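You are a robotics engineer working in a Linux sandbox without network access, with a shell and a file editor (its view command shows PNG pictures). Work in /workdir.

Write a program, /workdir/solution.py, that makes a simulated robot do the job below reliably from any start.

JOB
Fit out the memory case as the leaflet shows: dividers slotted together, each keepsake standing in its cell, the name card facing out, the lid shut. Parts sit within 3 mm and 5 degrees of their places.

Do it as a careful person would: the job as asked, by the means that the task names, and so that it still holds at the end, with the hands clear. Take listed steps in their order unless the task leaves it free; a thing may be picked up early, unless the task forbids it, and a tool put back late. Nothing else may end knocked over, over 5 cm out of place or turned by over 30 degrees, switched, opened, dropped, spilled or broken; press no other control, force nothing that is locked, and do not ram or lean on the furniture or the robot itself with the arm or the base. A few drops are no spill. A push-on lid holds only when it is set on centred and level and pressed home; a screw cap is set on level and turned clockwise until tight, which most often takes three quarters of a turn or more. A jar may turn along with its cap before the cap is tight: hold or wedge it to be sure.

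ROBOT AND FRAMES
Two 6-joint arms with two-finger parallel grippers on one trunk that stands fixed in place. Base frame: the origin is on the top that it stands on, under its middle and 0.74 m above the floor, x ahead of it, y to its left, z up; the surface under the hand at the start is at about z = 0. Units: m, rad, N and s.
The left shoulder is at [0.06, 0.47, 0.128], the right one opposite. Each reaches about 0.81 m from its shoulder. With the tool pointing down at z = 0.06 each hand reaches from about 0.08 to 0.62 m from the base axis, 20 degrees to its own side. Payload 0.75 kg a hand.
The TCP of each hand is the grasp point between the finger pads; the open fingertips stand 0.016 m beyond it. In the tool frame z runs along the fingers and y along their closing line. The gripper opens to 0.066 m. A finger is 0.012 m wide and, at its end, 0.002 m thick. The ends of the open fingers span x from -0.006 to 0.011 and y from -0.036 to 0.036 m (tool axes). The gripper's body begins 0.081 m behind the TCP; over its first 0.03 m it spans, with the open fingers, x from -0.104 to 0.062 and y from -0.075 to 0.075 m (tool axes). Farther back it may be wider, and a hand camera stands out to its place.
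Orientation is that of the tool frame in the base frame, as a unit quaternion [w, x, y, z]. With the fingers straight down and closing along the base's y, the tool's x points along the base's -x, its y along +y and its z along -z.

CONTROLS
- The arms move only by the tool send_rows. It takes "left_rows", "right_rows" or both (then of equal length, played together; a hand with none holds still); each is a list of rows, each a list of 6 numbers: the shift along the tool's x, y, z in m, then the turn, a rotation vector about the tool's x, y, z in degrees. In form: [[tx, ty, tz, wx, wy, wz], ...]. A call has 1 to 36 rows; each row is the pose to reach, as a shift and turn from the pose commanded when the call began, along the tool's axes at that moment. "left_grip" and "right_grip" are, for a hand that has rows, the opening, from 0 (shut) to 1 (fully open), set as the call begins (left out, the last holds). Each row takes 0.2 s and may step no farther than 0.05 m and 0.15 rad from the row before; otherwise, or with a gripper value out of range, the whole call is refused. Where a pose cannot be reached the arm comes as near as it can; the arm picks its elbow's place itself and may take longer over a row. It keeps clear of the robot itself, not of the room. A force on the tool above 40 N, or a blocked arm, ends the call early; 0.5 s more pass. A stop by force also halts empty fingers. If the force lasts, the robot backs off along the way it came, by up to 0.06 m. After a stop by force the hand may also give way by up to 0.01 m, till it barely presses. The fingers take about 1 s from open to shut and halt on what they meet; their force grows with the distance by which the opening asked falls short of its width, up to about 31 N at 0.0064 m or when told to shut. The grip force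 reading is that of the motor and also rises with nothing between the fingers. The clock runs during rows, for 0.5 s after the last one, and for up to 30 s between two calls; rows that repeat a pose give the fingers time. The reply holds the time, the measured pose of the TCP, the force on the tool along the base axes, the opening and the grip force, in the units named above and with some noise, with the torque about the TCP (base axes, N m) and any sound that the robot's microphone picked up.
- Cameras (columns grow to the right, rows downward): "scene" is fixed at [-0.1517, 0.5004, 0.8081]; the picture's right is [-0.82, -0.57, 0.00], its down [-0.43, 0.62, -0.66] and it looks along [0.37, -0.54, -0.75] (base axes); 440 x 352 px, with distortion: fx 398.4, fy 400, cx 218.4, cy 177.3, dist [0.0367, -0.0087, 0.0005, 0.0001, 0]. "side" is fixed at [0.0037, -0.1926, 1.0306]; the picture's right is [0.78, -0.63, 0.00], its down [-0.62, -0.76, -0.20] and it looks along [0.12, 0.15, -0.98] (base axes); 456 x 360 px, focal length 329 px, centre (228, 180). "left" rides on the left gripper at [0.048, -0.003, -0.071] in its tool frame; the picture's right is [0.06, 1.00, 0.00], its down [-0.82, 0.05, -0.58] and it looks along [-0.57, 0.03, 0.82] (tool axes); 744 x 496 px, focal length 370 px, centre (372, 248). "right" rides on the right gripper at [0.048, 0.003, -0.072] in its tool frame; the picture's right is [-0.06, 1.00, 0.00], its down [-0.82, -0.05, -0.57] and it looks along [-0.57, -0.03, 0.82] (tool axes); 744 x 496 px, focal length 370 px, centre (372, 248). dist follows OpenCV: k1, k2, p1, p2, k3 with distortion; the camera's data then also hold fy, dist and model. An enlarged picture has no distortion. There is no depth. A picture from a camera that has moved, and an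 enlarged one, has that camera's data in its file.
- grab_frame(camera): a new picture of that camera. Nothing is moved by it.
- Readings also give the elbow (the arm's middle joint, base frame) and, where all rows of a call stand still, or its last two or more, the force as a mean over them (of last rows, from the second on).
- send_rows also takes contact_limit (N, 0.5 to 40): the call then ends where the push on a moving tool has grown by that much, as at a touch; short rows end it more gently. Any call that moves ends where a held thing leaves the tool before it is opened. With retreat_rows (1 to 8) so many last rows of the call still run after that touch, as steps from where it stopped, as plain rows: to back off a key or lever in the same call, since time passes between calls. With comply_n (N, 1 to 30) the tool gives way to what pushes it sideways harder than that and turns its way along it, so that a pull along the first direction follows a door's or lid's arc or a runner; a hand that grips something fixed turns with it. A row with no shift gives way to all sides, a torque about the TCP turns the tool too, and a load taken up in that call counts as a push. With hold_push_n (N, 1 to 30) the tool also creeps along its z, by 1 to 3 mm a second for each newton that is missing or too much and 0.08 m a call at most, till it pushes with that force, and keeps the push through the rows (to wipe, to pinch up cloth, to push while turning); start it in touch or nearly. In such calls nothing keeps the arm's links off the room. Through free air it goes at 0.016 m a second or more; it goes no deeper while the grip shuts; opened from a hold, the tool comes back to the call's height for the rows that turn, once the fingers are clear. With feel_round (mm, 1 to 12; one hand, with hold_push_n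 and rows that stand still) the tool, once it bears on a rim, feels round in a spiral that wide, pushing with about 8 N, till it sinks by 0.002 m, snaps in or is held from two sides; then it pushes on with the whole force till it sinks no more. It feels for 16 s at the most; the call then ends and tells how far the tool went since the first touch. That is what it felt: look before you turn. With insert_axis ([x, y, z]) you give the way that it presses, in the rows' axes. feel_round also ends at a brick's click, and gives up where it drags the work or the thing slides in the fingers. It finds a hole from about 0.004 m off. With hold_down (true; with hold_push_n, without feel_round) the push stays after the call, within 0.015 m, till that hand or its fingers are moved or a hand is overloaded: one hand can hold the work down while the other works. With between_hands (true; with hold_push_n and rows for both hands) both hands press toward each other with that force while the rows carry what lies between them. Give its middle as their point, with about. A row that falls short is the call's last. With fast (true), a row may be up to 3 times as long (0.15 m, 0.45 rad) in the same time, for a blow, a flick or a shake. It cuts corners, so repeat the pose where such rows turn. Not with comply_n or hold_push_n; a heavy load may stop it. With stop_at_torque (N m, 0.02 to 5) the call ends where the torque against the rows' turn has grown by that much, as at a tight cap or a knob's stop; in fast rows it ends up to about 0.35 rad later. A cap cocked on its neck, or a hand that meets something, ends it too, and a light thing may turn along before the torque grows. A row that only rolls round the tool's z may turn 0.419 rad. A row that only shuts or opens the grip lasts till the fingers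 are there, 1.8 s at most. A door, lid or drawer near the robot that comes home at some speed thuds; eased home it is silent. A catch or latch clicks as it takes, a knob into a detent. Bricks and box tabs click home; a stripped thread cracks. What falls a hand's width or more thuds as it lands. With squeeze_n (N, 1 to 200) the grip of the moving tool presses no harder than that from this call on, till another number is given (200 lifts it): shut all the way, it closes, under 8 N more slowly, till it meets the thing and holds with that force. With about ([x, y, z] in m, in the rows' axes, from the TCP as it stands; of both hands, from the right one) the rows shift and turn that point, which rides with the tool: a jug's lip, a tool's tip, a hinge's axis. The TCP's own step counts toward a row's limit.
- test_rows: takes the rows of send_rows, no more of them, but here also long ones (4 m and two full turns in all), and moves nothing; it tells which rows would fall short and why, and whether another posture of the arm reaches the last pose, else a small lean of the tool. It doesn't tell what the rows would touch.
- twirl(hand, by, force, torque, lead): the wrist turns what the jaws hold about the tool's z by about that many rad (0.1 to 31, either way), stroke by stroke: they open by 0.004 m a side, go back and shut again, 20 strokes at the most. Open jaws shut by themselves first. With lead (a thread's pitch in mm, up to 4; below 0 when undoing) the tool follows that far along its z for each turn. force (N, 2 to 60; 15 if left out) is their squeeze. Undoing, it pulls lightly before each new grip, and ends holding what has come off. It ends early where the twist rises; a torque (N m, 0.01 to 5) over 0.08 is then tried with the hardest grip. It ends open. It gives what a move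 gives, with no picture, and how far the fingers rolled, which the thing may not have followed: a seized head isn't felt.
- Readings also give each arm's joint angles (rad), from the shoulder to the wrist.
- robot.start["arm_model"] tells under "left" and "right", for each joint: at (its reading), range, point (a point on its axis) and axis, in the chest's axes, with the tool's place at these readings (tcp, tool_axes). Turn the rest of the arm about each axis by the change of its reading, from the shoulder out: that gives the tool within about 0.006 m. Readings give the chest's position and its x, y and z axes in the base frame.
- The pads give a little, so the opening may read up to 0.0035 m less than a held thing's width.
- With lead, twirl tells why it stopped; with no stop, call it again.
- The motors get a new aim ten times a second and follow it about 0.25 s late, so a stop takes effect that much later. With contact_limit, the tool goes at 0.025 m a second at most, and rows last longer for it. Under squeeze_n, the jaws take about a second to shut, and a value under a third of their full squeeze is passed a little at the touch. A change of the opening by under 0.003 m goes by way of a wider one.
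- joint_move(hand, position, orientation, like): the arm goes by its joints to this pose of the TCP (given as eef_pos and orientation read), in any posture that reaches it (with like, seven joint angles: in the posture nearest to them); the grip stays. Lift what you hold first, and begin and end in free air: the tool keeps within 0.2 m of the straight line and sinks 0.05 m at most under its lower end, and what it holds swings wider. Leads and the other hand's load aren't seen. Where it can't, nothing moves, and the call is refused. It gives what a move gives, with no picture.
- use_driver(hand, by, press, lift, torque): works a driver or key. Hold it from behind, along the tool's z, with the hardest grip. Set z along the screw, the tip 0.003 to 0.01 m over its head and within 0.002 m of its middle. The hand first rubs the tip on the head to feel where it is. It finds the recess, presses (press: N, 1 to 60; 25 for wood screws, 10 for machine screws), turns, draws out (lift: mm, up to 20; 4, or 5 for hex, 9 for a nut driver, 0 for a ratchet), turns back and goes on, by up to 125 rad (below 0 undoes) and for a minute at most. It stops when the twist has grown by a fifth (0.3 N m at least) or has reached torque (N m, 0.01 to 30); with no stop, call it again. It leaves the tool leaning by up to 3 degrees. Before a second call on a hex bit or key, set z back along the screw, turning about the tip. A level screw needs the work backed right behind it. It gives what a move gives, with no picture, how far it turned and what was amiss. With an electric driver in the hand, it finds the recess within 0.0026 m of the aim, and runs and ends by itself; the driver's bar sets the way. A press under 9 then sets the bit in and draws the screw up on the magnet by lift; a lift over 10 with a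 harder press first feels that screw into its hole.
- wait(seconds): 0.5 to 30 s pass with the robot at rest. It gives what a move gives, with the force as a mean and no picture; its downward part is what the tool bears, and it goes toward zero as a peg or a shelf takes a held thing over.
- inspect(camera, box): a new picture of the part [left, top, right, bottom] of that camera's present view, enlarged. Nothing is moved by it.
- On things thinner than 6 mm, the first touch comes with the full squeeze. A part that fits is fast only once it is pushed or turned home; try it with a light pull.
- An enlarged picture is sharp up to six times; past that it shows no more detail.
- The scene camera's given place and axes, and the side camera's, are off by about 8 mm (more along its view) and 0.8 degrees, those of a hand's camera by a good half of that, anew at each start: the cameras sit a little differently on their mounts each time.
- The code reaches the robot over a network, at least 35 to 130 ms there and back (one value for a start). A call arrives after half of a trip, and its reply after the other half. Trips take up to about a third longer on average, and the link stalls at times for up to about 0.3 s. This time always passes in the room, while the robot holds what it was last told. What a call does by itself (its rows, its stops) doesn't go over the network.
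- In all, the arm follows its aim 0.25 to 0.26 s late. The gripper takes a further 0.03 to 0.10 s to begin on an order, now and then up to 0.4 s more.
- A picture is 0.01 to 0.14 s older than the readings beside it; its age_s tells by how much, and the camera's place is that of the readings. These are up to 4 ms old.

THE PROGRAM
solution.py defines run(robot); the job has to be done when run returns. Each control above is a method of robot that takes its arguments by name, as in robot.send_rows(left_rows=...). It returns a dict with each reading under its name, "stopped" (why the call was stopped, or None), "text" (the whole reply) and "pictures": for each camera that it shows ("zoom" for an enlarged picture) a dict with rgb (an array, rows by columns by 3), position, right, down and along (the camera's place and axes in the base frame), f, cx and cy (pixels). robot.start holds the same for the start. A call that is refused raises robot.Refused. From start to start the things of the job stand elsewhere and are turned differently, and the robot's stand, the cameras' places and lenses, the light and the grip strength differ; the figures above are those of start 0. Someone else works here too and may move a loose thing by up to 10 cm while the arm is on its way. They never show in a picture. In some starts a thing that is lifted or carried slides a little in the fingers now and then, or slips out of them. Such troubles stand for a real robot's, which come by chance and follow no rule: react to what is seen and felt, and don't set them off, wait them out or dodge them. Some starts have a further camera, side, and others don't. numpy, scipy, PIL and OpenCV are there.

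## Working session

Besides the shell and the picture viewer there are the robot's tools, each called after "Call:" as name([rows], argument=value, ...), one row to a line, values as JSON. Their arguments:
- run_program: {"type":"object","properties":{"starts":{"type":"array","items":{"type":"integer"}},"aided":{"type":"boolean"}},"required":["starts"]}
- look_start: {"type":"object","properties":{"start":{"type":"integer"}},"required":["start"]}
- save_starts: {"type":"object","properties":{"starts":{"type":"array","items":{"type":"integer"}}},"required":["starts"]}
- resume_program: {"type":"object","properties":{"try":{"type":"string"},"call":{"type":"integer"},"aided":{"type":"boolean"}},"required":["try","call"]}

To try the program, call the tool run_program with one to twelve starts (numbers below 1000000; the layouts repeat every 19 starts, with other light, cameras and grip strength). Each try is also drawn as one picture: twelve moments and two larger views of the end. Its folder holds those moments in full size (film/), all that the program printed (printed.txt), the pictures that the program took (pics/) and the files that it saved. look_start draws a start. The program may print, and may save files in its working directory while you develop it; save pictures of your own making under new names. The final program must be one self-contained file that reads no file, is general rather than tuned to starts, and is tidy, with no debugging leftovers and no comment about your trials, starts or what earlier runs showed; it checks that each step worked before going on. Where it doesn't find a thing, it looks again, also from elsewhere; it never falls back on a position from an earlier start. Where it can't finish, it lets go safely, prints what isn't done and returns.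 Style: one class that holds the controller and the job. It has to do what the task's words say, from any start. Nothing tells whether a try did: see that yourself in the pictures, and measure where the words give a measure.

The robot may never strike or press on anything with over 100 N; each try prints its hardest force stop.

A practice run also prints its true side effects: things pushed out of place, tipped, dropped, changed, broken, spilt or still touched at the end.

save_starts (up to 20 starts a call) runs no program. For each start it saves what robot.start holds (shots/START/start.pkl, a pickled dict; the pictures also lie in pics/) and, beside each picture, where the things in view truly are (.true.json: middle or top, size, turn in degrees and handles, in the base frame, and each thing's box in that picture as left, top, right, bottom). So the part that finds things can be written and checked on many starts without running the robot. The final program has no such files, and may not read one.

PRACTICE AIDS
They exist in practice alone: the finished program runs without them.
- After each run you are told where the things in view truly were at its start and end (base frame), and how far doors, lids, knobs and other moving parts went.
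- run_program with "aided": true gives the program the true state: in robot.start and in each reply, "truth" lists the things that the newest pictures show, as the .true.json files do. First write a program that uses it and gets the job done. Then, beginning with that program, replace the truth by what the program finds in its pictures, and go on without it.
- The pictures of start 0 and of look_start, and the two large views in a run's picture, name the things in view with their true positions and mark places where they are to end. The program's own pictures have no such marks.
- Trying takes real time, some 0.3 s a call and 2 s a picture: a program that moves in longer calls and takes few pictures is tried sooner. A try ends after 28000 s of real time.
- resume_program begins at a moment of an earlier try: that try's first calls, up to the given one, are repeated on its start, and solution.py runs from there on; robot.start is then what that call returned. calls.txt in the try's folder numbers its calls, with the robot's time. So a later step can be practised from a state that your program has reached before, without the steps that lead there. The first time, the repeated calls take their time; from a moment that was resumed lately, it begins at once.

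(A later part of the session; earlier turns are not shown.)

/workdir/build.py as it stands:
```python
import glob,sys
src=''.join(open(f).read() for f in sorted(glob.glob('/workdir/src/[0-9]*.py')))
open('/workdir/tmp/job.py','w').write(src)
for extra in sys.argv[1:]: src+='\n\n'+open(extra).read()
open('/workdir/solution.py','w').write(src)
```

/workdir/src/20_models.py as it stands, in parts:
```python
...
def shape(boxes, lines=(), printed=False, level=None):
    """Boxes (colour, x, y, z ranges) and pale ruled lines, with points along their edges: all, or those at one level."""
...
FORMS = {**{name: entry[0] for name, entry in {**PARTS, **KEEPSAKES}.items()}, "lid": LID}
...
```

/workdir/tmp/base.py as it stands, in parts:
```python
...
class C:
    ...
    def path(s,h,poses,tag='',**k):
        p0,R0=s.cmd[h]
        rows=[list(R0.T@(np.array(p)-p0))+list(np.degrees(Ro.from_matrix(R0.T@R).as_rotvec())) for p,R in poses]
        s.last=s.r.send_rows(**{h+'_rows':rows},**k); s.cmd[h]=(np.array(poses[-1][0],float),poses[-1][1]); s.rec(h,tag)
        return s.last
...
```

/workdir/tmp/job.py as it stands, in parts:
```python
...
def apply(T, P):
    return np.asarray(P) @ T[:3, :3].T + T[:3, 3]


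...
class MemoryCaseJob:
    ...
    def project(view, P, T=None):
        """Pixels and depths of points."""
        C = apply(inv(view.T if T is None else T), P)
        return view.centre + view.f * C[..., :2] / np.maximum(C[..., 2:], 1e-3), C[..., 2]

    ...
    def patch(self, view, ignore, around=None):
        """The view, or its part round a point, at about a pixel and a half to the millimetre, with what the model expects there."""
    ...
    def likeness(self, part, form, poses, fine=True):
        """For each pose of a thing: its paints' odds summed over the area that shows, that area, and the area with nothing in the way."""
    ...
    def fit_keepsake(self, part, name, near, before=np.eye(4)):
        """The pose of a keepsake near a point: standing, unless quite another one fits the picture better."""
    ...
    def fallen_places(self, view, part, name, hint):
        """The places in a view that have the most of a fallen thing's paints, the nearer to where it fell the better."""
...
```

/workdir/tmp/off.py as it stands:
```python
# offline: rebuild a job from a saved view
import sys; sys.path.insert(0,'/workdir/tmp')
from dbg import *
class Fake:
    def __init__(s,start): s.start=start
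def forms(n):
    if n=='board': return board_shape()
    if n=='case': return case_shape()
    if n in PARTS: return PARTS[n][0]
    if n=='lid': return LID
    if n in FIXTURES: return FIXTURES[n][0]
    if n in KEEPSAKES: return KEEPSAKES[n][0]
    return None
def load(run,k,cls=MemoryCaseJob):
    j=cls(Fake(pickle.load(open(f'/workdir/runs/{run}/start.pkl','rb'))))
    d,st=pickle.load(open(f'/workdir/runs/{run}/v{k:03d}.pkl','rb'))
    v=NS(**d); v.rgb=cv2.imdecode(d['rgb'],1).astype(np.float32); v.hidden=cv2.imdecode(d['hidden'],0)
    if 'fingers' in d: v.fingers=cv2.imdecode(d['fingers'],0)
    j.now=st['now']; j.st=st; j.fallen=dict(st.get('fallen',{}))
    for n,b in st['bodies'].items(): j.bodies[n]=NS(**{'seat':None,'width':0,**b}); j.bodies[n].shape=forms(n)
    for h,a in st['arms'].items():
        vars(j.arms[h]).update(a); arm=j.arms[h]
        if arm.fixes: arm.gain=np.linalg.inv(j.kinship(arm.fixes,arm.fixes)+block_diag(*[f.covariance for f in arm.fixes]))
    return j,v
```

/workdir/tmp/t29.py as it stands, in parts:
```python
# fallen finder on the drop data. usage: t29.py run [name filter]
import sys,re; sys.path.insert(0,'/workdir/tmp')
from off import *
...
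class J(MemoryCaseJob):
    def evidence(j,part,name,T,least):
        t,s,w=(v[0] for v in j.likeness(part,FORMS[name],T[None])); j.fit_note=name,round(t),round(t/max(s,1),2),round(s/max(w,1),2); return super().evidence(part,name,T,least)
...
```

```bash
cd /workdir && export OMP_NUM_THREADS=1 OPENBLAS_NUM_THREADS=1 && python3 build.py && cat tmp/t29.py; cat > tmp/t50.py <<'E'
import sys; sys.path.insert(0,'/workdir/tmp')
from off import *
j,v=load('028_start54',84)
name='compass'
print(j.fallen[name][:3,3], list(j.bodies))
j.bodies.pop(name,None)
B=j.bodies['board'].T
print('board',B[:3,3])
part=j.patch(v,[name])
hint = cv2.GaussianBlur(np.max([part.odds[k] for k in set(FORMS[name].fine.paint)], 0) * (part.depth > 0), (0, 0), 4)
im=np.clip(v.rgb,0,255).astype(np.uint8).copy()
for near in j.fallen_places(v,part,name,hint):
    close=j.patch(v,[name],near)
    T=j.fit_keepsake(close,name,near,j.fallen[name])
    t,s,w=(x[0] for x in j.likeness(close,FORMS[name],T[None]))
    print(near.round(3),T[:3,3].round(3),np.degrees(np.arccos(T[2,2])).round(),t,s,w,j.evidence(close,name,T,0.85))
    uv,_=j.project(v,apply(T,FORMS[name].fine.points))
    for u in uv[::5]: cv2.circle(im,tuple(u.astype(int)),0,(255,0,255),-1)
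h=np.clip(hint*60+100,0,255).astype(np.uint8); h=cv2.resize(h,im.shape[1::-1])
cv2.imwrite('/workdir/tmp/o.png',np.hstack([im[...,::-1],np.dstack([h]*3)]))
E
python3 tmp/t50.py; cat src/20_models.py
```

```text
# fallen finder on the drop data. usage: t29.py run [name filter]
import sys,re; sys.path.insert(0,'/workdir/tmp')
from off import *
def overlay(j,v,name,T,half=70):
    f=FORMS[name]; im=np.clip(v.rgb[...,::-1]*1.2,0,255).astype(np.uint8); z=2; im=cv2.resize(im,None,fx=z,fy=z,interpolation=cv2.INTER_CUBIC)
    S=f.rough; P=apply(T,S.points); face=((v.T[:3,3]-P)*(S.normals@T[:3,:3].T)).sum(1)>0
    for p,k in zip(j.project(v,P[face])[0],S.paint[face]): cv2.circle(im,tuple((p*z+.5*z).astype(int)),1,(0,0,255) if k==S.paint[0] else (0,255,255),-1)
    a,b=(j.project(v,apply(T,[f.middle,f.middle+[0,0,.03]]))[0]*z).astype(int); cv2.line(im,tuple(a),tuple(b),(255,0,255),2)
    h=int(max(np.ptp(j.project(v,P)[0],axis=0).max()*z*.75,90)); im=cv2.getRectSubPix(im,(2*h,2*h),tuple(map(float,a)))
    return cv2.resize(im[::-1,::-1],(300,300),interpolation=cv2.INTER_AREA)
class J(MemoryCaseJob):
    def evidence(j,part,name,T,least):
        t,s,w=(v[0] for v in j.likeness(part,FORMS[name],T[None])); j.fit_note=name,round(t),round(t/max(s,1),2),round(s/max(w,1),2); return super().evidence(part,name,T,least)
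if __name__=='__main__':
  run=sys.argv[1]; ims=[]; last={}
  for l in open(f'/workdir/runs/{run}/printed.txt'):
    m=re.match(r'\s*DROP (.*) v(\d+) located \w+ at \[(.*)\] tilt (\d+)',l)
    if not m or not re.search(sys.argv[2] if len(sys.argv)>2 else '',m[1]): continue
    name,k,p,tilt=m[1],int(m[2]),np.array(m[3].split(),float),int(m[4])
    j,v=load(run,k,J); j.locate(v); B=j.bodies['board'].T
    for n,T in last.items():
        if n!=name and n not in j.bodies: j.add_body(n,FORMS[n],T)
    j.fallen[name]=B@at(*(p+[15,15,50]),0); t=time.time(); j.fit_note=None; j.spot(v,[name])
    if name in j.bodies:
        T=j.bodies[name].T; e=apply(inv(B)@T,FORMS[name].middle)*1000-p; last[name]=T
        print(name,k,'err',e.round(1),'tilt',round(np.degrees(np.arccos(T[2,2]))),'true',tilt,np.round(j.fit_note[1:],2),f'{time.time()-t:.1f}s',flush=True); ims.append(overlay(j,v,name,T))
        cv2.putText(ims[-1],f'{k}',(3,14),0,.5,(0,255,255))
    else: print(name,k,'NOT FOUND',j.fit_note,f'{time.time()-t:.1f}s',flush=True)
  sheet(ims,f'/workdir/tmp/m_{run}.jpg',6,.9)
[ 0.294 -0.094  0.055] ['board', 'case', 'leaflet', 'spools', 'far long divider', 'near long divider', 'left short divider', 'right short divider', 'name card', 'lid', 'shell', 'pebble', 'lighthouse', 'buoy', 'reel', 'film tub', 'sand jar', 'larch cone']
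board [ 0.265 -0.065  0.   ]
[ 0.31  -0.072  0.056] [ 0.32  -0.061  0.011] 0.0 -112.18984304088244 54.78669144111196 987.8141407623989 0
[ 0.303 -0.115  0.026] [ 0.316 -0.135  0.011] 0.0 -4.15168480997364 22.890186192469685 974.4327794509194 0
[ 0.469 -0.08   0.03 ] [ 0.498 -0.071  0.014] 58.0 468.70628276000576 593.9835289930402 997.659625146611 0
[ 0.479 -0.068  0.049] [ 0.498 -0.07   0.014] 58.0 487.65829367518955 608.6885379307964 997.7476307683488 0
[ 0.469 -0.057  0.028] [ 0.498 -0.072  0.014] 58.0 459.5703611909632 577.9860876477048 997.3346911323518 0
# ---------------------------------------------------------------- models, in millimetres

TABLE, MAT, WALNUT, LINING = (190, 186, 180), (84, 109, 84), (100, 77, 62), (190, 182, 165)
BEECH, PLY, TEAL, PAPER, BRASS = (160, 138, 105), (192, 168, 129), (98, 154, 150), (235, 235, 235), (190, 140, 45)
# The paints of loose things: mean and spread of log brightness, log red to green, log blue to green and log roughness.
PAINTS = {
    "red": ((-0.7, 0.9, -0.07, -3.2), (0.45, 0.18, 0.06, 1.2)),
    "white": ((-0.2, 0.05, -0.04, -2.6), (0.35, 0.06, 0.04, 1.2)),
    "dial": ((-0.02, 0.04, -0.04, -3.1), (0.22, 0.03, 0.03, 1.0)),
    "black": ((-1.35, 0.05, -0.03, -2.6), (0.4, 0.15, 0.1, 0.9)),
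    "brass": ((-0.65, 0.17, -0.52, -2.5), (0.55, 0.13, 0.22, 0.7)),
    "sand": ((-0.85, 0.09, -0.24, -2.6), (0.35, 0.06, 0.08, 0.45)),
    "glass": ((-0.35, -0.08, -0.03, -3.0), (0.35, 0.035, 0.04, 0.8)),
    "cork": ((-0.45, 0.25, -0.35, -3.6), (0.3, 0.05, 0.06, 1.1)),
    "lilac": ((-0.35, 0.09, 0.11, -2.8), (0.4, 0.045, 0.05, 0.45)),
    "granite": ((-0.35, 0.01, -0.01, -2.65), (0.4, 0.03, 0.03, 0.45)),
    "orange": ((-0.6, 0.57, -0.64, -3.4), (0.3, 0.08, 0.12, 1.0)),
    "navy": ((-1.3, -0.21, 0.35, -3.2), (0.35, 0.1, 0.09, 0.6)),
    "blue": ((-0.58, -0.37, 0.48, -3.9), (0.3, 0.06, 0.06, 1.0)),
    "brown": ((-1.3, 0.27, -0.31, -2.75), (0.35, 0.06, 0.08, 0.4)),
    "pine": ((-2.05, -0.12, -0.16, -3.1), (0.35, 0.16, 0.11, 0.9)),
    "moss": ((-1.6, -0.4, -0.33, -2.8), (0.35, 0.12, 0.1, 0.9)),
    "green": ((-0.62, -0.47, -0.38, -4.0), (0.28, 0.085, 0.07, 0.9)),
    "ply": ((-0.5, 0.16, -0.29, -3.4), (0.45, 0.05, 0.065, 1.0)),
    "teal": ((-0.65, -0.43, -0.03, -3.5), (0.5, 0.05, 0.05, 1.1)),
    "cream": ((-0.1, 0.05, -0.1, -3.0), (0.4, 0.03, 0.04, 1.2)),
    "kraft": ((-0.25, 0.14, -0.22, -4.0), (0.35, 0.03, 0.04, 0.8)),
    "sea": ((-0.5, -0.38, 0.2, -3.8), (0.4, 0.06, 0.07, 1.0)),
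    "walnut": ((-0.8, 0.23, -0.19, -3.3), (0.4, 0.05, 0.08, 0.7)),
    "charcoal": ((-1.15, 0.03, 0.01, -3.7), (0.3, 0.04, 0.04, 0.8)),
    "gold": ((-0.1, 0.17, -0.53, -4.2), (0.35, 0.07, 0.14, 0.7)),
}
# What paints that are in the shade on a standing thing look like when it lies and the light falls on them.
LIT = {"pine": "charcoal", "moss": "green", "brass": "gold"}
MAT_X, MAT_Y, MAT_Z = (-114.8, 184.3), (-374.5, 384.6), 6.0
FLOOR_Z, RIM_Z = 11.3, 49.8
SIGNS = (-1, 1)
# The grid on which the table is mapped from above.
CELL = 5
GROUND = np.dstack(np.meshgrid(np.arange(-300, 900, CELL), np.arange(-800, 800, CELL), indexing="ij")) * MM


def shape(boxes, lines=(), printed=False, level=None):
    """Boxes (colour, x, y, z ranges) and pale ruled lines, with points along their edges: all, or those at one level."""
    lo = np.array([[min(r) for r in b[1:]] for b in boxes]) * MM
    hi = np.array([[max(r) for r in b[1:]] for b in boxes]) * MM
    edges = [(np.array(a) * MM, np.array(b) * MM, np.zeros((2, 3))) for a, b in lines]
    for corners in np.stack([lo, hi], 1)[(hi - lo).max(1) < 1]:
        for k, i, j in ((0, 1, 2), (1, 2, 0), (2, 0, 1)):
            for u, v in ((0, 0), (0, 1), (1, 0), (1, 1)):
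                a = corners[0].copy()
                a[i], a[j] = corners[u, i], corners[v, j]
                b = a.copy()
                b[k] = corners[1, k]
                if b[k] - a[k] > 4.5 * MM and (level is None or a[2] == level * MM):
                    edges.append((a, b, np.eye(3)[[i, j]] * [[2 * u - 1], [2 * v - 1]]))
    line = np.unique([np.where(a == b, a, 9) for a, b, _ in edges], axis=0, return_inverse=True)[1].ravel()
    count = [max(int(np.linalg.norm(b - a) / MM), 3) for a, b, _ in edges]
    edge = np.repeat(np.arange(len(edges)), count)
    step = np.array([(b - a) / n for (a, b, _), n in zip(edges, count)])[edge]
    points = np.array([e[0] for e in edges])[edge] + step * np.concatenate([np.arange(n) + 0.5 for n in count])[:, None]
    return NS(lo=lo, hi=hi, colour=np.array([b[0] for b in boxes], float), points=points, step=step,
              edge=line[edge], faces=np.array([e[2] for e in edges])[edge], ruled=edge < len(lines), printed=printed,
              radius=0, middle=(lo.min(0) + hi.max(0)) / 2, half=(hi.max(0) - lo.min(0)) / 2)


def board_shape():
    """The table, the walls, and the mat with its stops and stands. The origin is on the table, under the case's middle."""
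    boxes = [(TABLE, (-2000, 2000), (-2000, 2000), (-10, 0)), (MAT, MAT_X, MAT_Y, (0, MAT_Z)),
             (TABLE, (420, 2000), (-2000, 2000), (0, 900)), (TABLE, (-2000, 2000), (-2000, -640), (0, 900))]
    for s in SIGNS:
        for t in SIGNS:
            boxes += [(BEECH, (t * 85, t * 90), (s * 87, s * 120), (6, 13.7)),
                      (BEECH, (t * 57, t * 90), (s * 115, s * 120), (6, 13.7))]
        boxes += [(BEECH, (x + s * 2.6, x + s * 7.5), (y - 10, y + 10), (6, 17.7))
                  for x in (-80, -33) for y in (190.1, 330.1, -175, -285)]
        boxes += [(BEECH, (20 + s * 1.6, 20 + s * 6.5), (-205, -185), (6, 17.7))]
    lines = [((x, -368, 6), (x, 378, 6)) for x in -107.16 + 25.4 * np.arange(12)]
    lines += [((-108, y, 6), (178, y, 6)) for y in -364.35 + 25.4 * np.arange(30)]
    return shape(boxes, lines)


def case_shape():
    boxes = [(LINING, (-76.1, 76.1), (-106.1, 106.1), (6, FLOOR_Z)),
             (BRASS, (-89.3, -83.9), (-26.5, 26.5), (10.3, 11.2)), (BRASS, (-89.3, -87.5), (-26.5, 26.5), (10.3, 14.8))]
    for s in SIGNS:
        boxes += [(WALNUT, (s * 76.1, s * 83.9), (-114, 114), (6, RIM_Z)),
                  (WALNUT, (-83.9, 83.9), (s * 106.1, s * 114), (6, RIM_Z)),
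                  (BRASS, (-89.3, -83.9), (s * 26.5, s * 29.1), (10.3, 31.9)),
                  (BRASS, (-89.3, -87.5), (s * 21.4, s * 26.5), (10.3, 31.9))]
        boxes += [(WALNUT, (x + t * 2.7, x + t * 6.4), (s * 101.2, s * 106.1), (FLOOR_Z, 36.6))
                  for x in (-26, 26) for t in SIGNS]
    return shape(boxes)


def painted(form, *boxes):
    """Gives a form a fine and a rough skin over boxes (paint, x, y, z ranges)."""
    form.fine, form.rough = (box_skin(boxes, spacing * MM) for spacing in (2, 5))
    return form


def box_skin(boxes, spacing):
    """Points spread over the outside of boxes, with their paints and their normals, whose length is their area."""
    corners = np.sort([box[1:] for box in boxes], 2).transpose(0, 2, 1) * MM
    points, normals, kinds = [], [], []
    for box, (lo, hi), k, side in ((b, c, k, s) for b, c in zip(boxes, corners) for k in range(3) for s in SIGNS):
        count = np.where(np.arange(3) == k, 1, np.ceil((hi - lo) / spacing))
        cells = np.array(list(np.ndindex(*count.astype(int))))
        P = lo + (cells + 0.1 + 0.8 * (cells.sum(1)[:, None] * [0.382, 0.618, 0.755] % 1)) * (hi - lo) / count
        P[:, k] = hi[k] if side > 0 else lo[k]
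        beyond = (P + np.eye(3)[k] * side * 0.1 * MM)[:, None]
        P = P[~((beyond > corners[:, 0]) & (beyond < corners[:, 1])).all(2).any(1)]
        points.append(P)
        normals += [np.eye(3)[k] * side * np.prod((hi - lo) / count) / (hi - lo)[k]] * len(P)
        kinds += [list(PAINTS).index(box[0])] * len(P)
    return NS(points=np.vstack(points), normals=np.array(normals), paint=np.array(kinds))


def divider_shape(colour, paint, half, slot, side):
    """A strip along y, about its middle, with two slots in its upper (side 1) or lower half."""
    spans = (-half, -slot - 2.4), (-slot + 2.4, slot - 2.4), (slot + 2.4, half)
    boxes = [((-2, 2), (-half, half), (-15 * side, 0))] + [((-2, 2), y, (0, 15 * side)) for y in spans]
    return painted(shape([(colour, *box) for box in boxes]), *[(paint, *box) for box in boxes])


def round_shape(tip, foot, *bands):
    """A thing that is round about its upright axis, to be held with the fingertips at the height tip.

    foot is the radius of its base. Each band is a paint and the points (radius, height) that its outline runs through.
    """
    outline = np.array([(0, 0), (foot, 0)] + [point for band in bands for point in band[1:]], float) * MM
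    paints = [list(PAINTS).index(band[0]) for band in bands for _ in band[1:]]
    radius, height = outline.max(0)
    form = shape([(TABLE, (-radius / MM, radius / MM), (-radius / MM, radius / MM), (0, height / MM))])
    vars(form).update(outline=outline, radius=radius, height=height, foot=foot * MM, tip=tip * MM,
                      width=2 * np.interp(np.linspace(tip * MM, height, 60), *outline.T[::-1]).max())
    form.fine, form.rough = (skin(outline, paints[:1] + paints, spacing * MM) for spacing in (1.1, 4))
    form.leaning = np.array([leaning(form.fine.points, tilt * DEG) for tilt in range(42, -1, -1)])
    return form


def leaning(points, tilt):
    """How far out from the mat's edge, and how high, a thing's base is when it rests on that edge with this tilt."""
    x, _, z = (points @ rot([0, tilt, 0]).T).T
    return -x[z - z.min() < MAT_Z * MM].min(), -z.min(), tilt


def skin(outline, paints, spacing):
    """Points spread over a round surface, with their paints and their normals, whose length is their area."""
    points, normals, kinds = [], [], []
    for a, b, paint in zip(outline, outline[1:], paints):
        rings = int(np.linalg.norm(b - a) / spacing) + 1
        for r, z in a + np.outer(np.arange(rings) + 0.5, b - a) / rings:
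            count = int(2 * np.pi * r / spacing) + 3
            out = np.exp(1j * (np.arange(count) * 2 * np.pi / count + len(points)))
            (dr, dz), arc = (b - a) / rings, 2 * np.pi * r / count
            points.append(np.c_[r * out.real, r * out.imag, np.full(count, z)])
            normals.append(np.c_[dz * out.real, dz * out.imag, np.full(count, -dr)] * arc)
            kinds += [paint] * count
    return NS(points=np.vstack(points), normals=np.vstack(normals), paint=np.array(kinds))


# Flat parts: their shape, where they wait on the board and where they belong in the case.
LONG, SHORT = divider_shape(PLY, "ply", 105.4, 36, 1), divider_shape(TEAL, "teal", 75.4, 26, -1)
CARD = painted(shape([(PAPER, (-1, 1), (-25, 25), (-16, 16))], printed=True), ("sea", (-1, 0), (-25, 25), (-16, -8)),
               ("cream", (-1, 0), (-25, 25), (-8, 16)), ("kraft", (0, 1), (-25, 25), (-16, 16)))
# The lid's frame, knob and lip, about the middle of its underside.
FRAME = [box for s in SIGNS for box in (((s * 68, s * 84), (-114, 114), (6.3, 13.2)), ((-68, 68), (s * 98, s * 114), (6.3, 13.2)))]
LIP = [box for s in SIGNS for box in (((s * 71, s * 75), (-105, 105), (0, 6.3)), ((-71, 71), (s * 101, s * 105), (0, 6.3)))]
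KNOB = (-11, 11), (-11, 11), (9.5, 30.5)
LID = painted(shape([(WALNUT, *box) for box in FRAME] + [(BRASS, *KNOB)], level=13.2),
              *[("walnut", *box) for box in FRAME + LIP], ("brass", *KNOB))
PARTS = {
    "far long divider": (LONG, at(-33, 260.1, 21), at(26, 0, FLOOR_Z + 15)),
    "near long divider": (LONG, at(-80, 260.1, 21), at(-26, 0, FLOOR_Z + 15)),
    "left short divider": (SHORT, at(-33, -230, 21), at(0, 36, FLOOR_Z + 15, 90)),
    "right short divider": (SHORT, at(-80, -230, 21), at(0, -36, FLOOR_Z + 15, 90)),
    "name card": (CARD, at(20, -195, 22), at(-85.7, 0, FLOOR_Z + 16)),
}

# Keepsakes in the leaflet's order: their shape and the middle of their cell.
KEEPSAKES = {
    "lighthouse": (round_shape(9.5, 12.2, ("red", (11.2, 4.5)), ("white", (10.3, 10)), ("red", (9.4, 15)), ("white", (8.7, 19.8)),
                               ("black", (10.2, 19.8), (10.2, 21.4), (6, 21.4)), ("brass", (6, 25.6)),
                               ("red", (7.9, 25.8), (0, 31.2))), at(52, 72, FLOOR_Z)),
    "sand jar": (round_shape(6, 13.2, ("sand", (13.2, 15.2)), ("glass", (13.2, 18.7), (8, 23), (8.8, 24.7), (7.2, 24.7)),
                             ("cork", (7.9, 30.7), (0, 30.7))), at(52, 0, FLOOR_Z)),
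    "shell": (round_shape(8, 9, ("lilac", (14.5, 3), (17.3, 8.5), (16, 15), (11, 20), (4, 22), (0, 22))), at(52, -72, FLOOR_Z)),
    "compass": (round_shape(7, 17.3, ("brass", (17.3, 12.5), (15.5, 13.8), (14.4, 14)), ("dial", (0, 14))), at(0, 72, FLOOR_Z)),
    "pebble": (round_shape(5, 9, ("granite", (15.5, 3), (17.7, 8), (15.3, 14.4), (6, 18.8), (0, 18.8))), at(0, 0, FLOOR_Z)),
    "buoy": (round_shape(5.5, 8, ("orange", (13.5, 4), (14.5, 8)), ("white", (15.5, 8), (15.5, 12.5), (14.5, 12.5)),
                         ("orange", (12.7, 18.3), (3, 22.5)), ("black", (2.9, 30), (0, 30))), at(0, -72, FLOOR_Z)),
    "reel": (round_shape(8, 15.1, ("ply", (15.1, 2.8), (13.6, 2.8)), ("navy", (13.6, 23.2), (15.1, 23.2), (15.1, 26)),
                         ("blue", (0, 26))), at(-52, 72, FLOOR_Z)),
    "larch cone": (round_shape(5.5, 9.5, ("brown", (14.5, 4), (15, 10.3), (11.8, 20.7), (2, 31), (0, 31))), at(-52, 0, FLOOR_Z)),
    "film tub": (round_shape(12, 15.1, ("pine", (15.1, 24.3)), ("moss", (16.2, 24.3), (16.2, 29)), ("green", (0, 29))),
                 at(-52, -72, FLOOR_Z)),
}
# The angles between the fingers and a keepsake's axis on its way to its cell or to a free spot, and the turns about that axis.
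CELL_PITCHES = (0, 7, -7, 14, -14, 20, -20)
SPOT_PITCHES = CELL_PITCHES + tuple(s * pitch for pitch in range(25, 181, 5) for s in SIGNS)
ROUND_TURNS = np.array([at(0, 0, 0, yaw) for yaw in range(0, 360, 15)])
# Level places where a keepsake can be set down on its way, to be taken anew.
FREE_SPOTS = [(x, y, MAT_Z) for x in (145, 100) for y in (0, -50, 50, -170, -230)] + [(-56, -230, MAT_Z)] + [(-160, y, 0) for y in (0, -70, 70, -140)]

# A finger's outline as its camera sees it (tool frame, y outwards from the pad), and the camera's mount.
FINGER = np.array([[-18.63, 4.62, -33.88], [-0.81, -0.39, 14.96], [6.36, -0.33, 15.06],
                   [8.72, 1.09, 16.11], [14.78, 14.1, -13.88]]) * MM
MOUNT = {"left": pose((0.04745, -0.00266, -0.07186), rot([-0.48989, -0.46196, 1.45888])),
         "right": pose((0.04744, 0.00277, -0.07101), rot([-0.46912, -0.49831, 1.57474]))}
FULL_OPEN, CARRY_HEIGHT, HOVER = 0.066, 0.088, 45
# Balls (x, y, z, radius) along a finger's corners and round the rest of the gripper, in the tool frame.
FINGER_HULL = np.vstack([tip + np.outer(np.r_[0:0.6:0.045, 0.7, 0.85, 1], np.subtract(root, tip)) for tip, root in (
    ([0, 1, 14, 1], [-26, 8, -52, 1]), ([0, 1, 14, 1], [-26, 29, -52, 1]), ([4, 1, 14, 1], [0, 29, -52, 1]),
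    ([8, 1, 14, 1], [26, 8, -52, 1]), ([8, 1, 14, 1], [26, 29, -52, 1]))]) * MM
GRIPPER_HULL = np.array([[0, y, -88, 28] for y in (-56, -20, 20, 56)]
                        + [[-86, 0, -118, 34], [-50, 0, -122, 20], [55, 0, -82, 14], [0, 0, -140, 40]]) * MM
# The leaflet's stand leans back from just behind the board; spools of twine stand by the wall.
FIXTURES = {"leaflet": (shape([(PAPER, (0, 150), (-208, 208), (0, 320))]), at(207, 8, 0) @ turn([0, 30 * DEG, 0])),
            "spools": (shape([(BEECH, (-26, 26), (s * 529, s * 581), (0, 50)) for s in SIGNS]), at(350, 0, 0))}
# The leaflet's order, and where everything belongs in the case.
STEPS = [*list(PARTS)[:4], *KEEPSAKES, "name card", "lid"]
FORMS = {**{name: entry[0] for name, entry in {**PARTS, **KEEPSAKES}.items()}, "lid": LID}
SEATS = {**{name: entry[-1] for name, entry in {**PARTS, **KEEPSAKES}.items()}, "lid": at(0, 0, RIM_Z - 6.3)}
```

View /workdir/tmp/o.png

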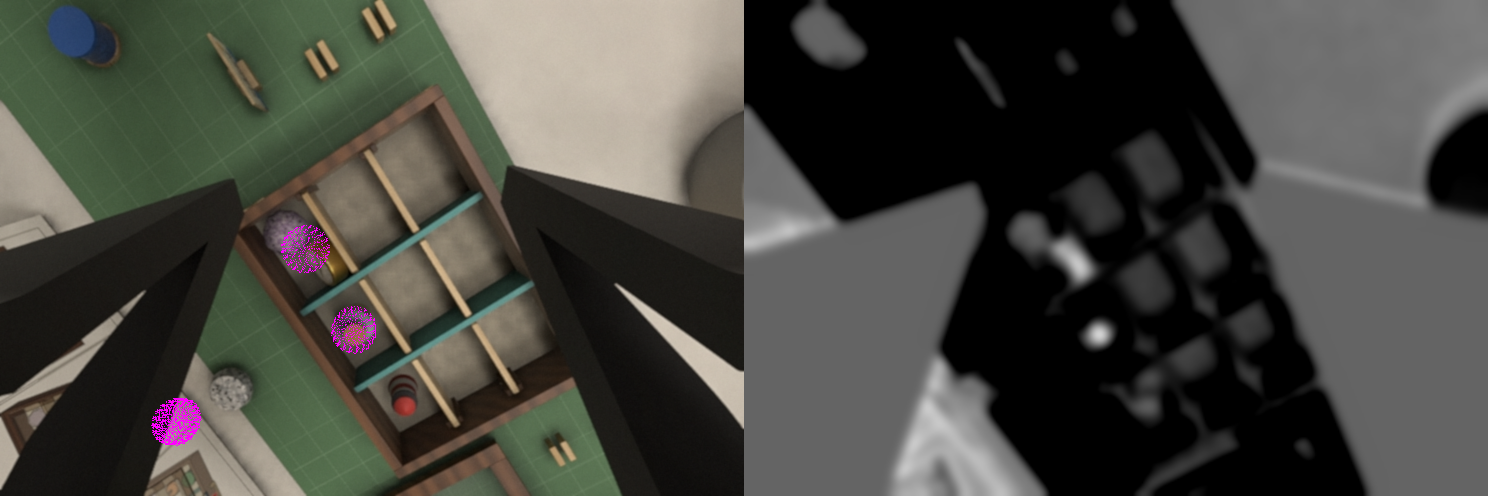

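```bash
cd /workdir && cat src/40_vision.py
```

```text
    # ------------------------------------------------------------ pictures

    @staticmethod
    def make_view(camera, picture):
        rgb, f, cx, cy = picture["rgb"], picture["f"], picture["cx"], picture["cy"]
        if "dist" in picture:
            given = np.array([[f, 0, cx - 0.5], [0, picture["fy"], cy - 0.5], [0, 0, 1]])
            plain = np.array([[f, 0, cx - 0.5], [0, f, cy - 0.5], [0, 0, 1]])
            rgb = cv2.undistort(rgb, given, np.array(picture["dist"]), None, plain)
        axes = Rotation.from_matrix(np.transpose([picture["right"], picture["down"], picture["along"]]))
        T = pose(picture["position"], axes.as_matrix())
        return NS(camera=camera, rgb=rgb.astype(np.float32), f=f, centre=np.array([cx - 0.5, cy - 0.5]),
                  size=np.array(rgb.shape[1::-1]), given=T, T=T, hidden=np.zeros(rgb.shape[:2], np.uint8))

    @staticmethod
    def project(view, P, T=None):
        """Pixels and depths of points."""
        C = apply(inv(view.T if T is None else T), P)
        return view.centre + view.f * C[..., :2] / np.maximum(C[..., 2:], 1e-3), C[..., 2]

    @staticmethod
    def rays(view, uv):
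        return np.concatenate([(uv - view.centre) / view.f, np.ones(uv.shape[:-1] + (1,))], -1) @ view.T[:3, :3].T

    @staticmethod
    def read_at(image, uv, outside=0):
        """The picture's values at pixels uv, whose shape is (n, m, 2)."""
        return cv2.remap(image, uv.astype(np.float32), None, cv2.INTER_LINEAR, borderValue=(outside,) * 3)

    def calibrate(self, hand, view):
        """Finds how the camera sits on the hand, from the edges of the open fingers."""
        P, along, side = [], [], []
        for s in SIGNS:
            corner = (FINGER + [0, FULL_OPEN / 2, 0]) * [1, s, 1]
            for a, b, count in ((0, 1, 30), (1, 2, 8), (3, 4, 25)):
                P.append(corner[a] + np.linspace(0.12, 0.88, count)[:, None] * (corner[b] - corner[a]))
                along += [corner[b] - corner[a]] * count
                side += [s] * count
        P, along, side = np.vstack(P), np.array(along), np.array(side)
        grey, d, prior = cv2.GaussianBlur(view.rgb.mean(2), (0, 0), 0.7), np.zeros(6), np.linalg.inv(spread(3.5, 0.4))
        for reach in (45, 35, 25, 10, 4, 3):
            uv = self.project(view, P, nudge(MOUNT[hand], d))[0]
            tangent = self.project(view, P + along * MM, nudge(MOUNT[hand], d))[0] - uv
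            normal = tangent[:, ::-1] * [1, -1] * (side / np.linalg.norm(tangent, axis=1))[:, None]
            offsets = np.arange(-reach - 4, reach + 5.0)
            line = self.read_at(grey, uv[:, None] + offsets[:, None] * normal[:, None])
            slope = gaussian_filter1d(line, 1, order=1)
            step = (slope / (gaussian_filter1d(line, 1.5) + 8) * (np.roll(line, 4, 1) < 80))[:, 4:-4]
            best, row = step.argmax(1), np.arange(len(P))
            edge = uv + (offsets + self.peak_shift(slope))[row, best + 4][:, None] * normal
            seen = (step[row, best] > 0.1) & (uv > 5).all(1) & (uv < view.size - 5).all(1)

            def misfit(change):
                return ((self.project(view, P, nudge(MOUNT[hand], change))[0] - edge) * normal).sum(1)[seen]
            for _ in range(6):
                r = misfit(d)
                J = np.stack([(misfit(d + e * 1e-5) - r) / 1e-5 for e in np.eye(6)], 1)
                scale = max(2 * np.median(np.abs(r)), 0.5)
                weighted = J.T * 0.3 / (scale ** 2 + r ** 2)
                d = d - np.linalg.solve(weighted @ J + prior, weighted @ r + prior @ d)
        self.arms[hand].mount = nudge(MOUNT[hand], d)
        return (np.abs(misfit(d)) < 0.6).sum() > 0.75 * len(P)

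    @staticmethod
    def peak_shift(curve):
        """For each sample of each row, how far off the top of the parabola through its neighbours is."""
        before, after = np.roll(curve, 1, 1), np.roll(curve, -1, 1)
        return np.clip(0.5 * (before - after) / np.minimum(before - 2 * curve + after, -1e-6), -0.5, 0.5)

    def snap(self, camera, points=None):
        """A picture with its expected pose; enlarged round the given points, if any."""
        arm = self.arms[camera]
        if points is None:
            picture = self.robot.grab_frame(camera=camera)["pictures"][camera]
        else:
            whole = self.make_view(camera, self.robot.start["pictures"][camera])
            uv = self.project(whole, points, self.where(camera) @ arm.mount)[0]
            half = whole.size / 2 * np.clip(((np.ptp(uv, axis=0) + 30) / whole.size).max(), 0.2, 0.95)
            middle = np.clip((uv.min(0) + uv.max(0)) / 2, half, whole.size - half)
            box = np.r_[middle - half, middle + half].round().astype(int).tolist()
            picture = self.robot.inspect(camera=camera, box=box)["pictures"]["zoom"]
        return self.hand_view(camera, picture)

    def hand_view(self, hand, picture):
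        arm, view = self.arms[hand], self.make_view(hand, picture)
        view.read = view.given @ inv(arm.given_mount)
        view.q = self.inverse(hand, view.read, self.reading(hand)[1])
        error, view.doubt = self.misreading(hand, view.q, doubt=True)
        view.pivot = nudge(view.read, error)[:3, 3]
        view.T = nudge(view.read, error) @ arm.mount
        view.fingers = self.finger_pixels(view, self.now[hand + "_opening"])
        view.hidden = cv2.dilate(view.fingers | self.robot_pixels(view), np.ones((9, 9), np.uint8))
        return view

    def finger_pixels(self, view, width):
        outline = np.vstack([FINGER[0] + 0.5 * (FINGER[0] - FINGER[1]), FINGER,
                             [[0.0172, 0.02, -0.026], [0.018, 0.07, -0.03], [-0.01, 0.07, -0.05]]])
        mask = np.zeros_like(view.hidden)
        for s in SIGNS:
            uv = self.project(view, (outline + [0, width / 2, 0]) * [1, s, 1], self.arms[view.camera].mount)[0]
            cv2.fillPoly(mask, [uv.round().astype(np.int32)], 1)
        return mask

    @staticmethod
    def robot_pixels(view):
        """Large dark grey patches: the arms."""
        smooth = cv2.GaussianBlur(view.rgb, (0, 0), 1.2)
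        top = smooth.max(2)
        dark = ((top < 75) & (top - smooth.min(2) < 7 + 0.12 * top)).astype(np.uint8)
        _, label, stats, _ = cv2.connectedComponentsWithStats(cv2.morphologyEx(dark, cv2.MORPH_OPEN, np.ones((7, 7))))
        return ((stats[:, 4] > 8000)[label] & (label > 0)).astype(np.uint8)

    # ------------------------------------------------------------ matching the model's edges

    def cast(self, origin, rays, ignore=()):
        """For each ray: the distance to the first body, that body's number, and its colour there."""
        depth, owner, colour = np.full(len(rays), np.inf), np.full(len(rays), -1), np.zeros((len(rays), 3))
        for number, (name, body) in enumerate(self.bodies.items()):
            if name in ignore:
                continue
            o, D, s = apply(inv(body.T), origin), rays @ body.T[:3, :3], body.shape
            slowness = 1 / np.where(np.abs(D) < 1e-9, 1e-9, D)
            a, b = (s.lo.min(0) - o) * slowness, (s.hi.max(0) - o) * slowness
            near = np.flatnonzero(np.minimum(a, b).max(1) < np.maximum(a, b).min(1))
            a, b = (slowness[near].T[:, :, None] * (side - o).T[:, None, :] for side in (s.lo, s.hi))
            enter = np.minimum(a, b)
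            first = enter.max(0)
            first[(first > np.maximum(a, b).min(0)) | (first < 0)] = np.inf
            box, row = first.argmin(1), np.arange(len(near))
            won = first[row, box] < depth[near]
            upward = np.abs(body.T[2, :3])[enter[:, row, box].argmax(0)] * (not s.printed)
            depth[near[won]], owner[near[won]] = first[row, box][won], number
            colour[near[won]] = (s.colour[box] * (0.5 + 0.5 * upward)[:, None])[won]
        return depth, owner, colour

    def edge_samples(self, view, names, spacing, ruled=True):
        """Points on the bodies' edges that the view should show clearly, with the colours on both sides."""
        parts = []
        for number, (name, body) in enumerate(self.bodies.items()):
            if name not in names:
                continue
            s, P = body.shape, apply(body.T, body.shape.points)
            uv, depth = self.project(view, P)
            facing = np.einsum("nij,nj->ni", s.faces, apply(inv(body.T), view.T[:3, 3]) - s.points).max(1) >= 0
            k = np.flatnonzero(facing & (depth > 0.02) & (uv > 4).all(1) & (uv < view.size - 5).all(1) & (ruled | ~s.ruled))
            tangent = self.project(view, P[k] + s.step[k] @ body.T[:3, :3].T)[0] - uv[k]
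            length = np.linalg.norm(tangent, axis=1) + 1e-9
            pick = np.diff(np.floor(np.cumsum(length / spacing / (1 + s.ruled[k]))), prepend=0) > 0
            k = k[pick]
            parts.append(dict(P=P[k], uv=uv[k], depth=depth[k], tangent=(tangent / length[:, None])[pick], ruled=s.ruled[k],
                              edge=s.edge[k] + 10000 * number, body=np.full(len(k), name, object),
                              printed=np.full(len(k), s.printed)))
        S = {key: np.concatenate([part[key] for part in parts]) for key in parts[0]}
        S["normal"] = S["tangent"][:, ::-1] * [-1, 1]

        def beside(offset):
            return self.cast(view.T[:3, 3], self.rays(view, S["uv"] + offset * S["normal"]))

        def keep(mask):
            S.update({key: value[mask] for key, value in S.items()})
        keep(view.hidden[tuple(S["uv"].round().astype(int).T[::-1])] == 0)
        (near_a, _, S["a"]), (near_b, _, S["b"]) = beside(-0.05), beside(0.05)
        ahead = np.minimum(near_a, near_b) - S["depth"]
        keep((ahead > -0.4 * MM) & (ahead < 2 * MM) & ((np.abs(S["a"] - S["b"]).max(1) < 12) == S["ruled"]))
        keep(np.all([np.abs(beside(offset)[2] - S[side]).max(1) < 12
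                     for side, offset in (("a", -1.3), ("a", -2.8), ("b", 1.3), ("b", 2.8))], 0) | S["printed"])
        return NS(**S)

    def edge_evidence(self, view, S, reach):
        """Across each sample: how well each pixel looks like the expected edge, and its exact offset."""
        offsets = np.arange(-reach - 4, reach + 5.0)
        uv = S.uv[:, None] + offsets[:, None] * S.normal[:, None]
        line = sum(self.read_at(view.rgb, uv + t * S.tangent[:, None]) for t in (-2, 0, 2)) / 3
        level = gaussian_filter1d(line.mean(2), 1.5) + 8
        mix = np.array([[1 / 6, 1 / 6, 1 / 6], [1.2, -1.2, 0], [0.5, 0.5, -1]])
        contrast = np.log((S.b + 8) / (S.a + 8)) @ mix.T
        size, mean = np.linalg.norm(contrast, axis=1)[:, None] + 1e-9, (S.a + S.b) / 2 + 8
        signal = np.einsum("nsc,nc->ns", line, contrast / size @ mix / mean * mean.mean(1)[:, None])
        ruled = S.ruled[:, None]
        curve = np.where(ruled, -gaussian_filter1d(line.mean(2), 1.2, order=2), gaussian_filter1d(signal, 1, order=1))
        curve[S.printed] = np.linalg.norm(gaussian_filter1d(line[S.printed], 1, axis=1, order=1), axis=2) / 1.7
        size[S.printed] = 0.4
        strength = curve / level * np.where(ruled, 45, 3.2 / size)
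        peak = (curve > np.roll(curve, 1, 1)) & (curve >= np.roll(curve, -1, 1)) & ~(ruled & (strength > 4))
        score = np.clip((strength - 0.12) / 0.4, 0, 1) * peak * (self.read_at(view.hidden, uv, 1) == 0)
        return score[:, 4:-4], (offsets + self.peak_shift(curve))[:, 4:-4]

    def edge_jacobian(self, view, S, names):
        """Pixels across each edge for each change of the camera ("camera") and of the named bodies."""
        slant = -((S.uv - view.centre) * S.normal).sum(1) / view.f
        pull = np.c_[S.normal, slant] * (view.f / S.depth)[:, None] @ view.T[:3, :3].T
        blocks = []
        for name in names:
            if name == "camera":
                pivot, moves = view.pivot, -np.ones(len(pull))
            else:
                pivot, moves = self.bodies[name].T[:3, 3], np.isin(S.body, [name] + self.seated() * (name == "case"))
            blocks.append(np.c_[pull, np.cross(S.P - pivot, pull)] * moves[:, None])
        return np.hstack(blocks)

    def shift(self, view, name, d):
        if name == "camera":
            view.T, view.pivot = nudge(view.T, d, view.pivot), view.pivot + d[:3]
        else:
            self.bodies[name].T = nudge(self.bodies[name].T, d)
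            for rider in self.seated():
                self.bodies[rider].T = self.bodies["case"].T @ self.bodies[rider].seat

    def seated(self):
        return [name for name, body in self.bodies.items() if body.seat is not None]

    def search(self, view, name, names, doubt):
        """Moves the camera or one body, within its doubt, to where most edges of the named bodies match."""
        total = np.zeros(6)
        for _ in range(3):
            S = self.edge_samples(view, names, 12, ruled=False)
            if len(S.P) < 8:
                break
            J = self.edge_jacobian(view, S, [name])
            reach = int(min(3 * np.sqrt(np.percentile(((J @ doubt) * J).sum(1), 80)), 80))
            if reach < 4:
                break
            score, offsets = self.edge_evidence(view, S, reach + 2)[0], np.arange(-reach - 2, reach + 3)
            mean, root, precision = np.zeros(6), np.linalg.cholesky(doubt), np.linalg.inv(doubt)
            for width in np.geomspace(max(reach / 6, 2), max(reach / 25, 1.2), 7):
                field = np.stack([(score * np.exp(-0.5 * ((offsets - o) / width) ** 2)).max(1) for o in offsets], 1)
                field[:, [0, -1]] = 0
                X = mean + self.random.standard_normal((1500, 6)) @ root.T
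                index = np.clip((X @ J.T).round().astype(int) + reach + 2, 0, len(offsets) - 1)
                value = field[np.arange(len(J)), index].sum(1) - 0.5 * ((X @ precision) * X).sum(1)
                elite = X[np.argsort(-value)[:60]]
                mean, root = elite.mean(0), np.linalg.cholesky(1.5 * np.cov(elite.T) + 1e-5 * doubt)
            self.shift(view, name, mean)
            total, doubt = total + mean, doubt * 0.06
        return total

    def match(self, view, doubts, names):
        """Fits the poses named in doubts to the edges of the named bodies.

        Returns for each fitted pose its change and covariance, and for each body how many edge
        samples were found and how many were looked for. A ruled line counts for a quarter.
        """
        steady = [name for name in names if name not in doubts or name == "case"]
        total = np.concatenate([self.search(view, name, steady if name == "camera" else [name], doubt)
                                for name, doubt in doubts.items()])
        prior = np.linalg.inv(block_diag(*doubts.values()))
        posterior, support = np.linalg.inv(prior), {name: np.zeros(2) for name in names}
        for width in (2.5, 1.5, 1.0):
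            S = self.edge_samples(view, names, 6)
            if len(S.P) < 8:
                break
            J, d, row = self.edge_jacobian(view, S, doubts), np.zeros(len(total)), np.arange(len(S.P))
            score, offset = self.edge_evidence(view, S, 7)
            _, group, count = np.unique(S.edge, return_inverse=True, return_counts=True)
            variance = 0.3 ** 2 + count[group] * (0.22 ** 2 + (0.1 * MM * view.f / S.depth) ** 2)
            for _ in range(6):
                fits = score / (1 + ((offset - (J @ d)[:, None]) / width) ** 2) ** 2
                best = fits.argmax(1)
                weighted = J.T * fits[row, best] / variance
                posterior = np.linalg.inv(weighted @ J + prior)
                d = posterior @ (weighted @ offset[row, best] - prior @ total)
            for i, name in enumerate(doubts):
                self.shift(view, name, d[6 * i:6 * i + 6])
            total += d
            S.found = (score[row, best] > 0.15) & (np.abs(offset[row, best] - J @ d) < 1.3)
            for name in names:
                own = (S.body == name) * np.where(S.ruled, 0.25, 1)
                support[name] = np.array([own @ S.found, own.sum()])
            view.samples = S
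        return {name: (total[6 * i:6 * i + 6], posterior[6 * i:6 * i + 6, 6 * i:6 * i + 6])
                for i, name in enumerate(doubts)}, support

    @staticmethod
    def shows(support, share, count=6):
        return support[0] > max(share * support[1], count)

    def locate(self, view, loose=None, least=0.55):
        """Finds the true pose of a view and, with it, of the case and the loose bodies {name: doubt}.

        What it shows about the arm is learnt. If too little of the board shows, the view keeps the
        pose that the arm gave it, and the result is False.
        """
        case, loose = self.bodies["case"], loose or {}
        names = [name for name, body in self.bodies.items() if body.sure or name in loose]
        before = {name: body.T for name, body in self.bodies.items()}, view.T, view.pivot
        for slack in (1, 4, 16):
            doubt = view.doubt * 2 * slack + spread(0.4, 0.1) * slack ** 2
            doubts = {"camera": doubt, "case": case.doubt + (slack - 1) / 3 * self.case_play(), **loose}
            fitted, view.support = self.match(view, doubts, names)
            if self.shows(sum(view.support[name] for name in names if name not in loose), least, 30):
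                break
            view.T, view.pivot = before[1:]
            for name, T in before[0].items():
                self.bodies[name].T = T
        else:
            view.support = self.match(view, loose, list(loose))[1] if loose else {}
            return False
        case.doubt = fitted["case"][1] + self.case_play() * 0.01
        change, posterior = fitted["camera"]
        covariance = np.linalg.inv(np.linalg.inv(posterior) - 0.98 * np.linalg.inv(doubt))
        error = delta(view.T @ inv(self.arms[view.camera].mount), view.read)
        self.learn(view.camera, view.q, error + covariance @ np.linalg.solve(doubt, 0.98 * change), covariance)
        return True

    @staticmethod
    def case_play():
        """The case lies flat, with a little play between its stops."""
        return np.diag([0.8 * MM, 0.8 * MM, 0.02 * MM, 1e-4, 1e-4, 0.4 * DEG]) ** 2

    def look(self, hand, loose=None, points=None):
        view = self.snap(hand, points)
        view.located = self.locate(view, loose)
        return view

    def add_body(self, name, form, T, sure=False, doubt=None):
        """sure bodies serve to locate the cameras. grasp is a body's pose in the hand, seat that in the case."""
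        self.bodies[name] = NS(shape=form, T=T, sure=sure, doubt=doubt, grasp=None, width=0, seat=None)

    # ------------------------------------------------------------ finding the board and the lid

    def top_down(self, view, z):
        """The view laid onto the level plane at z: the plane's points, their tones, and which of them show."""
        P = np.dstack([GROUND, np.full(GROUND.shape[:2], z)])
        uv, depth = self.project(view, P)
        return P, self.tones(self.read_at(view.rgb, uv)), (self.read_at(view.hidden, uv, 1) == 0) & (depth > 0.02)

    @staticmethod
    def place_pattern(layers, pattern, size, yaws):
        """The level pose at which a pattern, one map of weights for each top-down layer, scores best, and that score."""
        u, v = np.meshgrid(*[np.arange(-size, size + 1, CELL)] * 2, indexing="ij")
        best = None
        for yaw in yaws:
            weights = pattern(u * np.cos(yaw * DEG) + v * np.sin(yaw * DEG), v * np.cos(yaw * DEG) - u * np.sin(yaw * DEG))
            score = sum(cv2.filter2D(layer.astype(np.float32), -1, weight.astype(np.float32), borderType=cv2.BORDER_CONSTANT)
                        for layer, weight in zip(layers, weights))
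            spot = np.unravel_index(score.argmax(), score.shape)
            if best is None or score[spot] > best[1]:
                best = at(*GROUND[spot] / MM, 0, yaw), score[spot]
        return best

    def find_board(self, views):
        """The rough pose of the board: where its outline best covers the green in the views."""
        def pattern(x, y):
            out = np.max([MAT_X[0] - x, x - MAT_X[1], MAT_Y[0] - y, y - MAT_Y[1]], 0)
            return [np.where((out > 0) | ((np.abs(x) < 90) & (np.abs(y) < 120)), -1.0 * (out < 40), 1)]
        votes = 0
        for view in views:
            _, tones, shows = self.top_down(view, MAT_Z * MM)
            votes += shows * np.where((tones[..., 1] < -0.14) & (tones[..., 2] < -0.11), 1, -0.6 * (tones[..., 0] > -0.6))
        return self.place_pattern([votes], pattern, 450, range(-180, 180, 2))[0]

    def spot_lid(self, view):
        """Looks for the lid's wooden frame anywhere in a view; if it is there, the lid becomes a body."""
        def pattern(x, y):
            out = np.maximum(np.abs(x) - 84, np.abs(y) - 114)
            frame = np.abs(out + 8) < 7.5
            return (frame - 0.6 * (np.abs(np.abs(out + 8) - 22) < 7)) / frame.sum(), -1.0 * frame / frame.sum()
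        P, tones, shows = self.top_down(view, 17 * MM)
        eye, off = view.T[:3, 3], tones - self.arms[view.camera].tint - self.tones(np.array(WALNUT))
        shows[shows] = self.cast(eye, P[shows] - eye, ["lid"])[0] > 1
        wood = (off[..., 0] < 0.6) & (np.abs(off[..., 1]) < 0.17) & (np.abs(off[..., 2]) < 0.17)
        T, score = self.place_pattern([shows & wood, shows & ~wood], pattern, 170, range(-90, 90, 3))
        if score < 0.42:
            return False
        self.add_body("lid", LID, raised(T, 5 * MM), doubt=spread([2, 2, 0.7], [0.5, 0.5, 1], T))
        seen = self.shows(self.match(view, {"lid": spread([4, 4, 1], [1, 1, 2])}, ["lid"])[1]["lid"], 0.75, 30)
        for name in ["lid"] if not seen else [n for n in KEEPSAKES if n in self.bodies and self.on_lid(self.bodies[n].T)]:
            del self.bodies[name]
        return "lid" in self.bodies

    def on_lid(self, T):
        return "lid" in self.bodies and (np.abs((inv(self.bodies["lid"].T) @ T)[:2, 3]) < LID.hi.max(0)[:2]).all()
```

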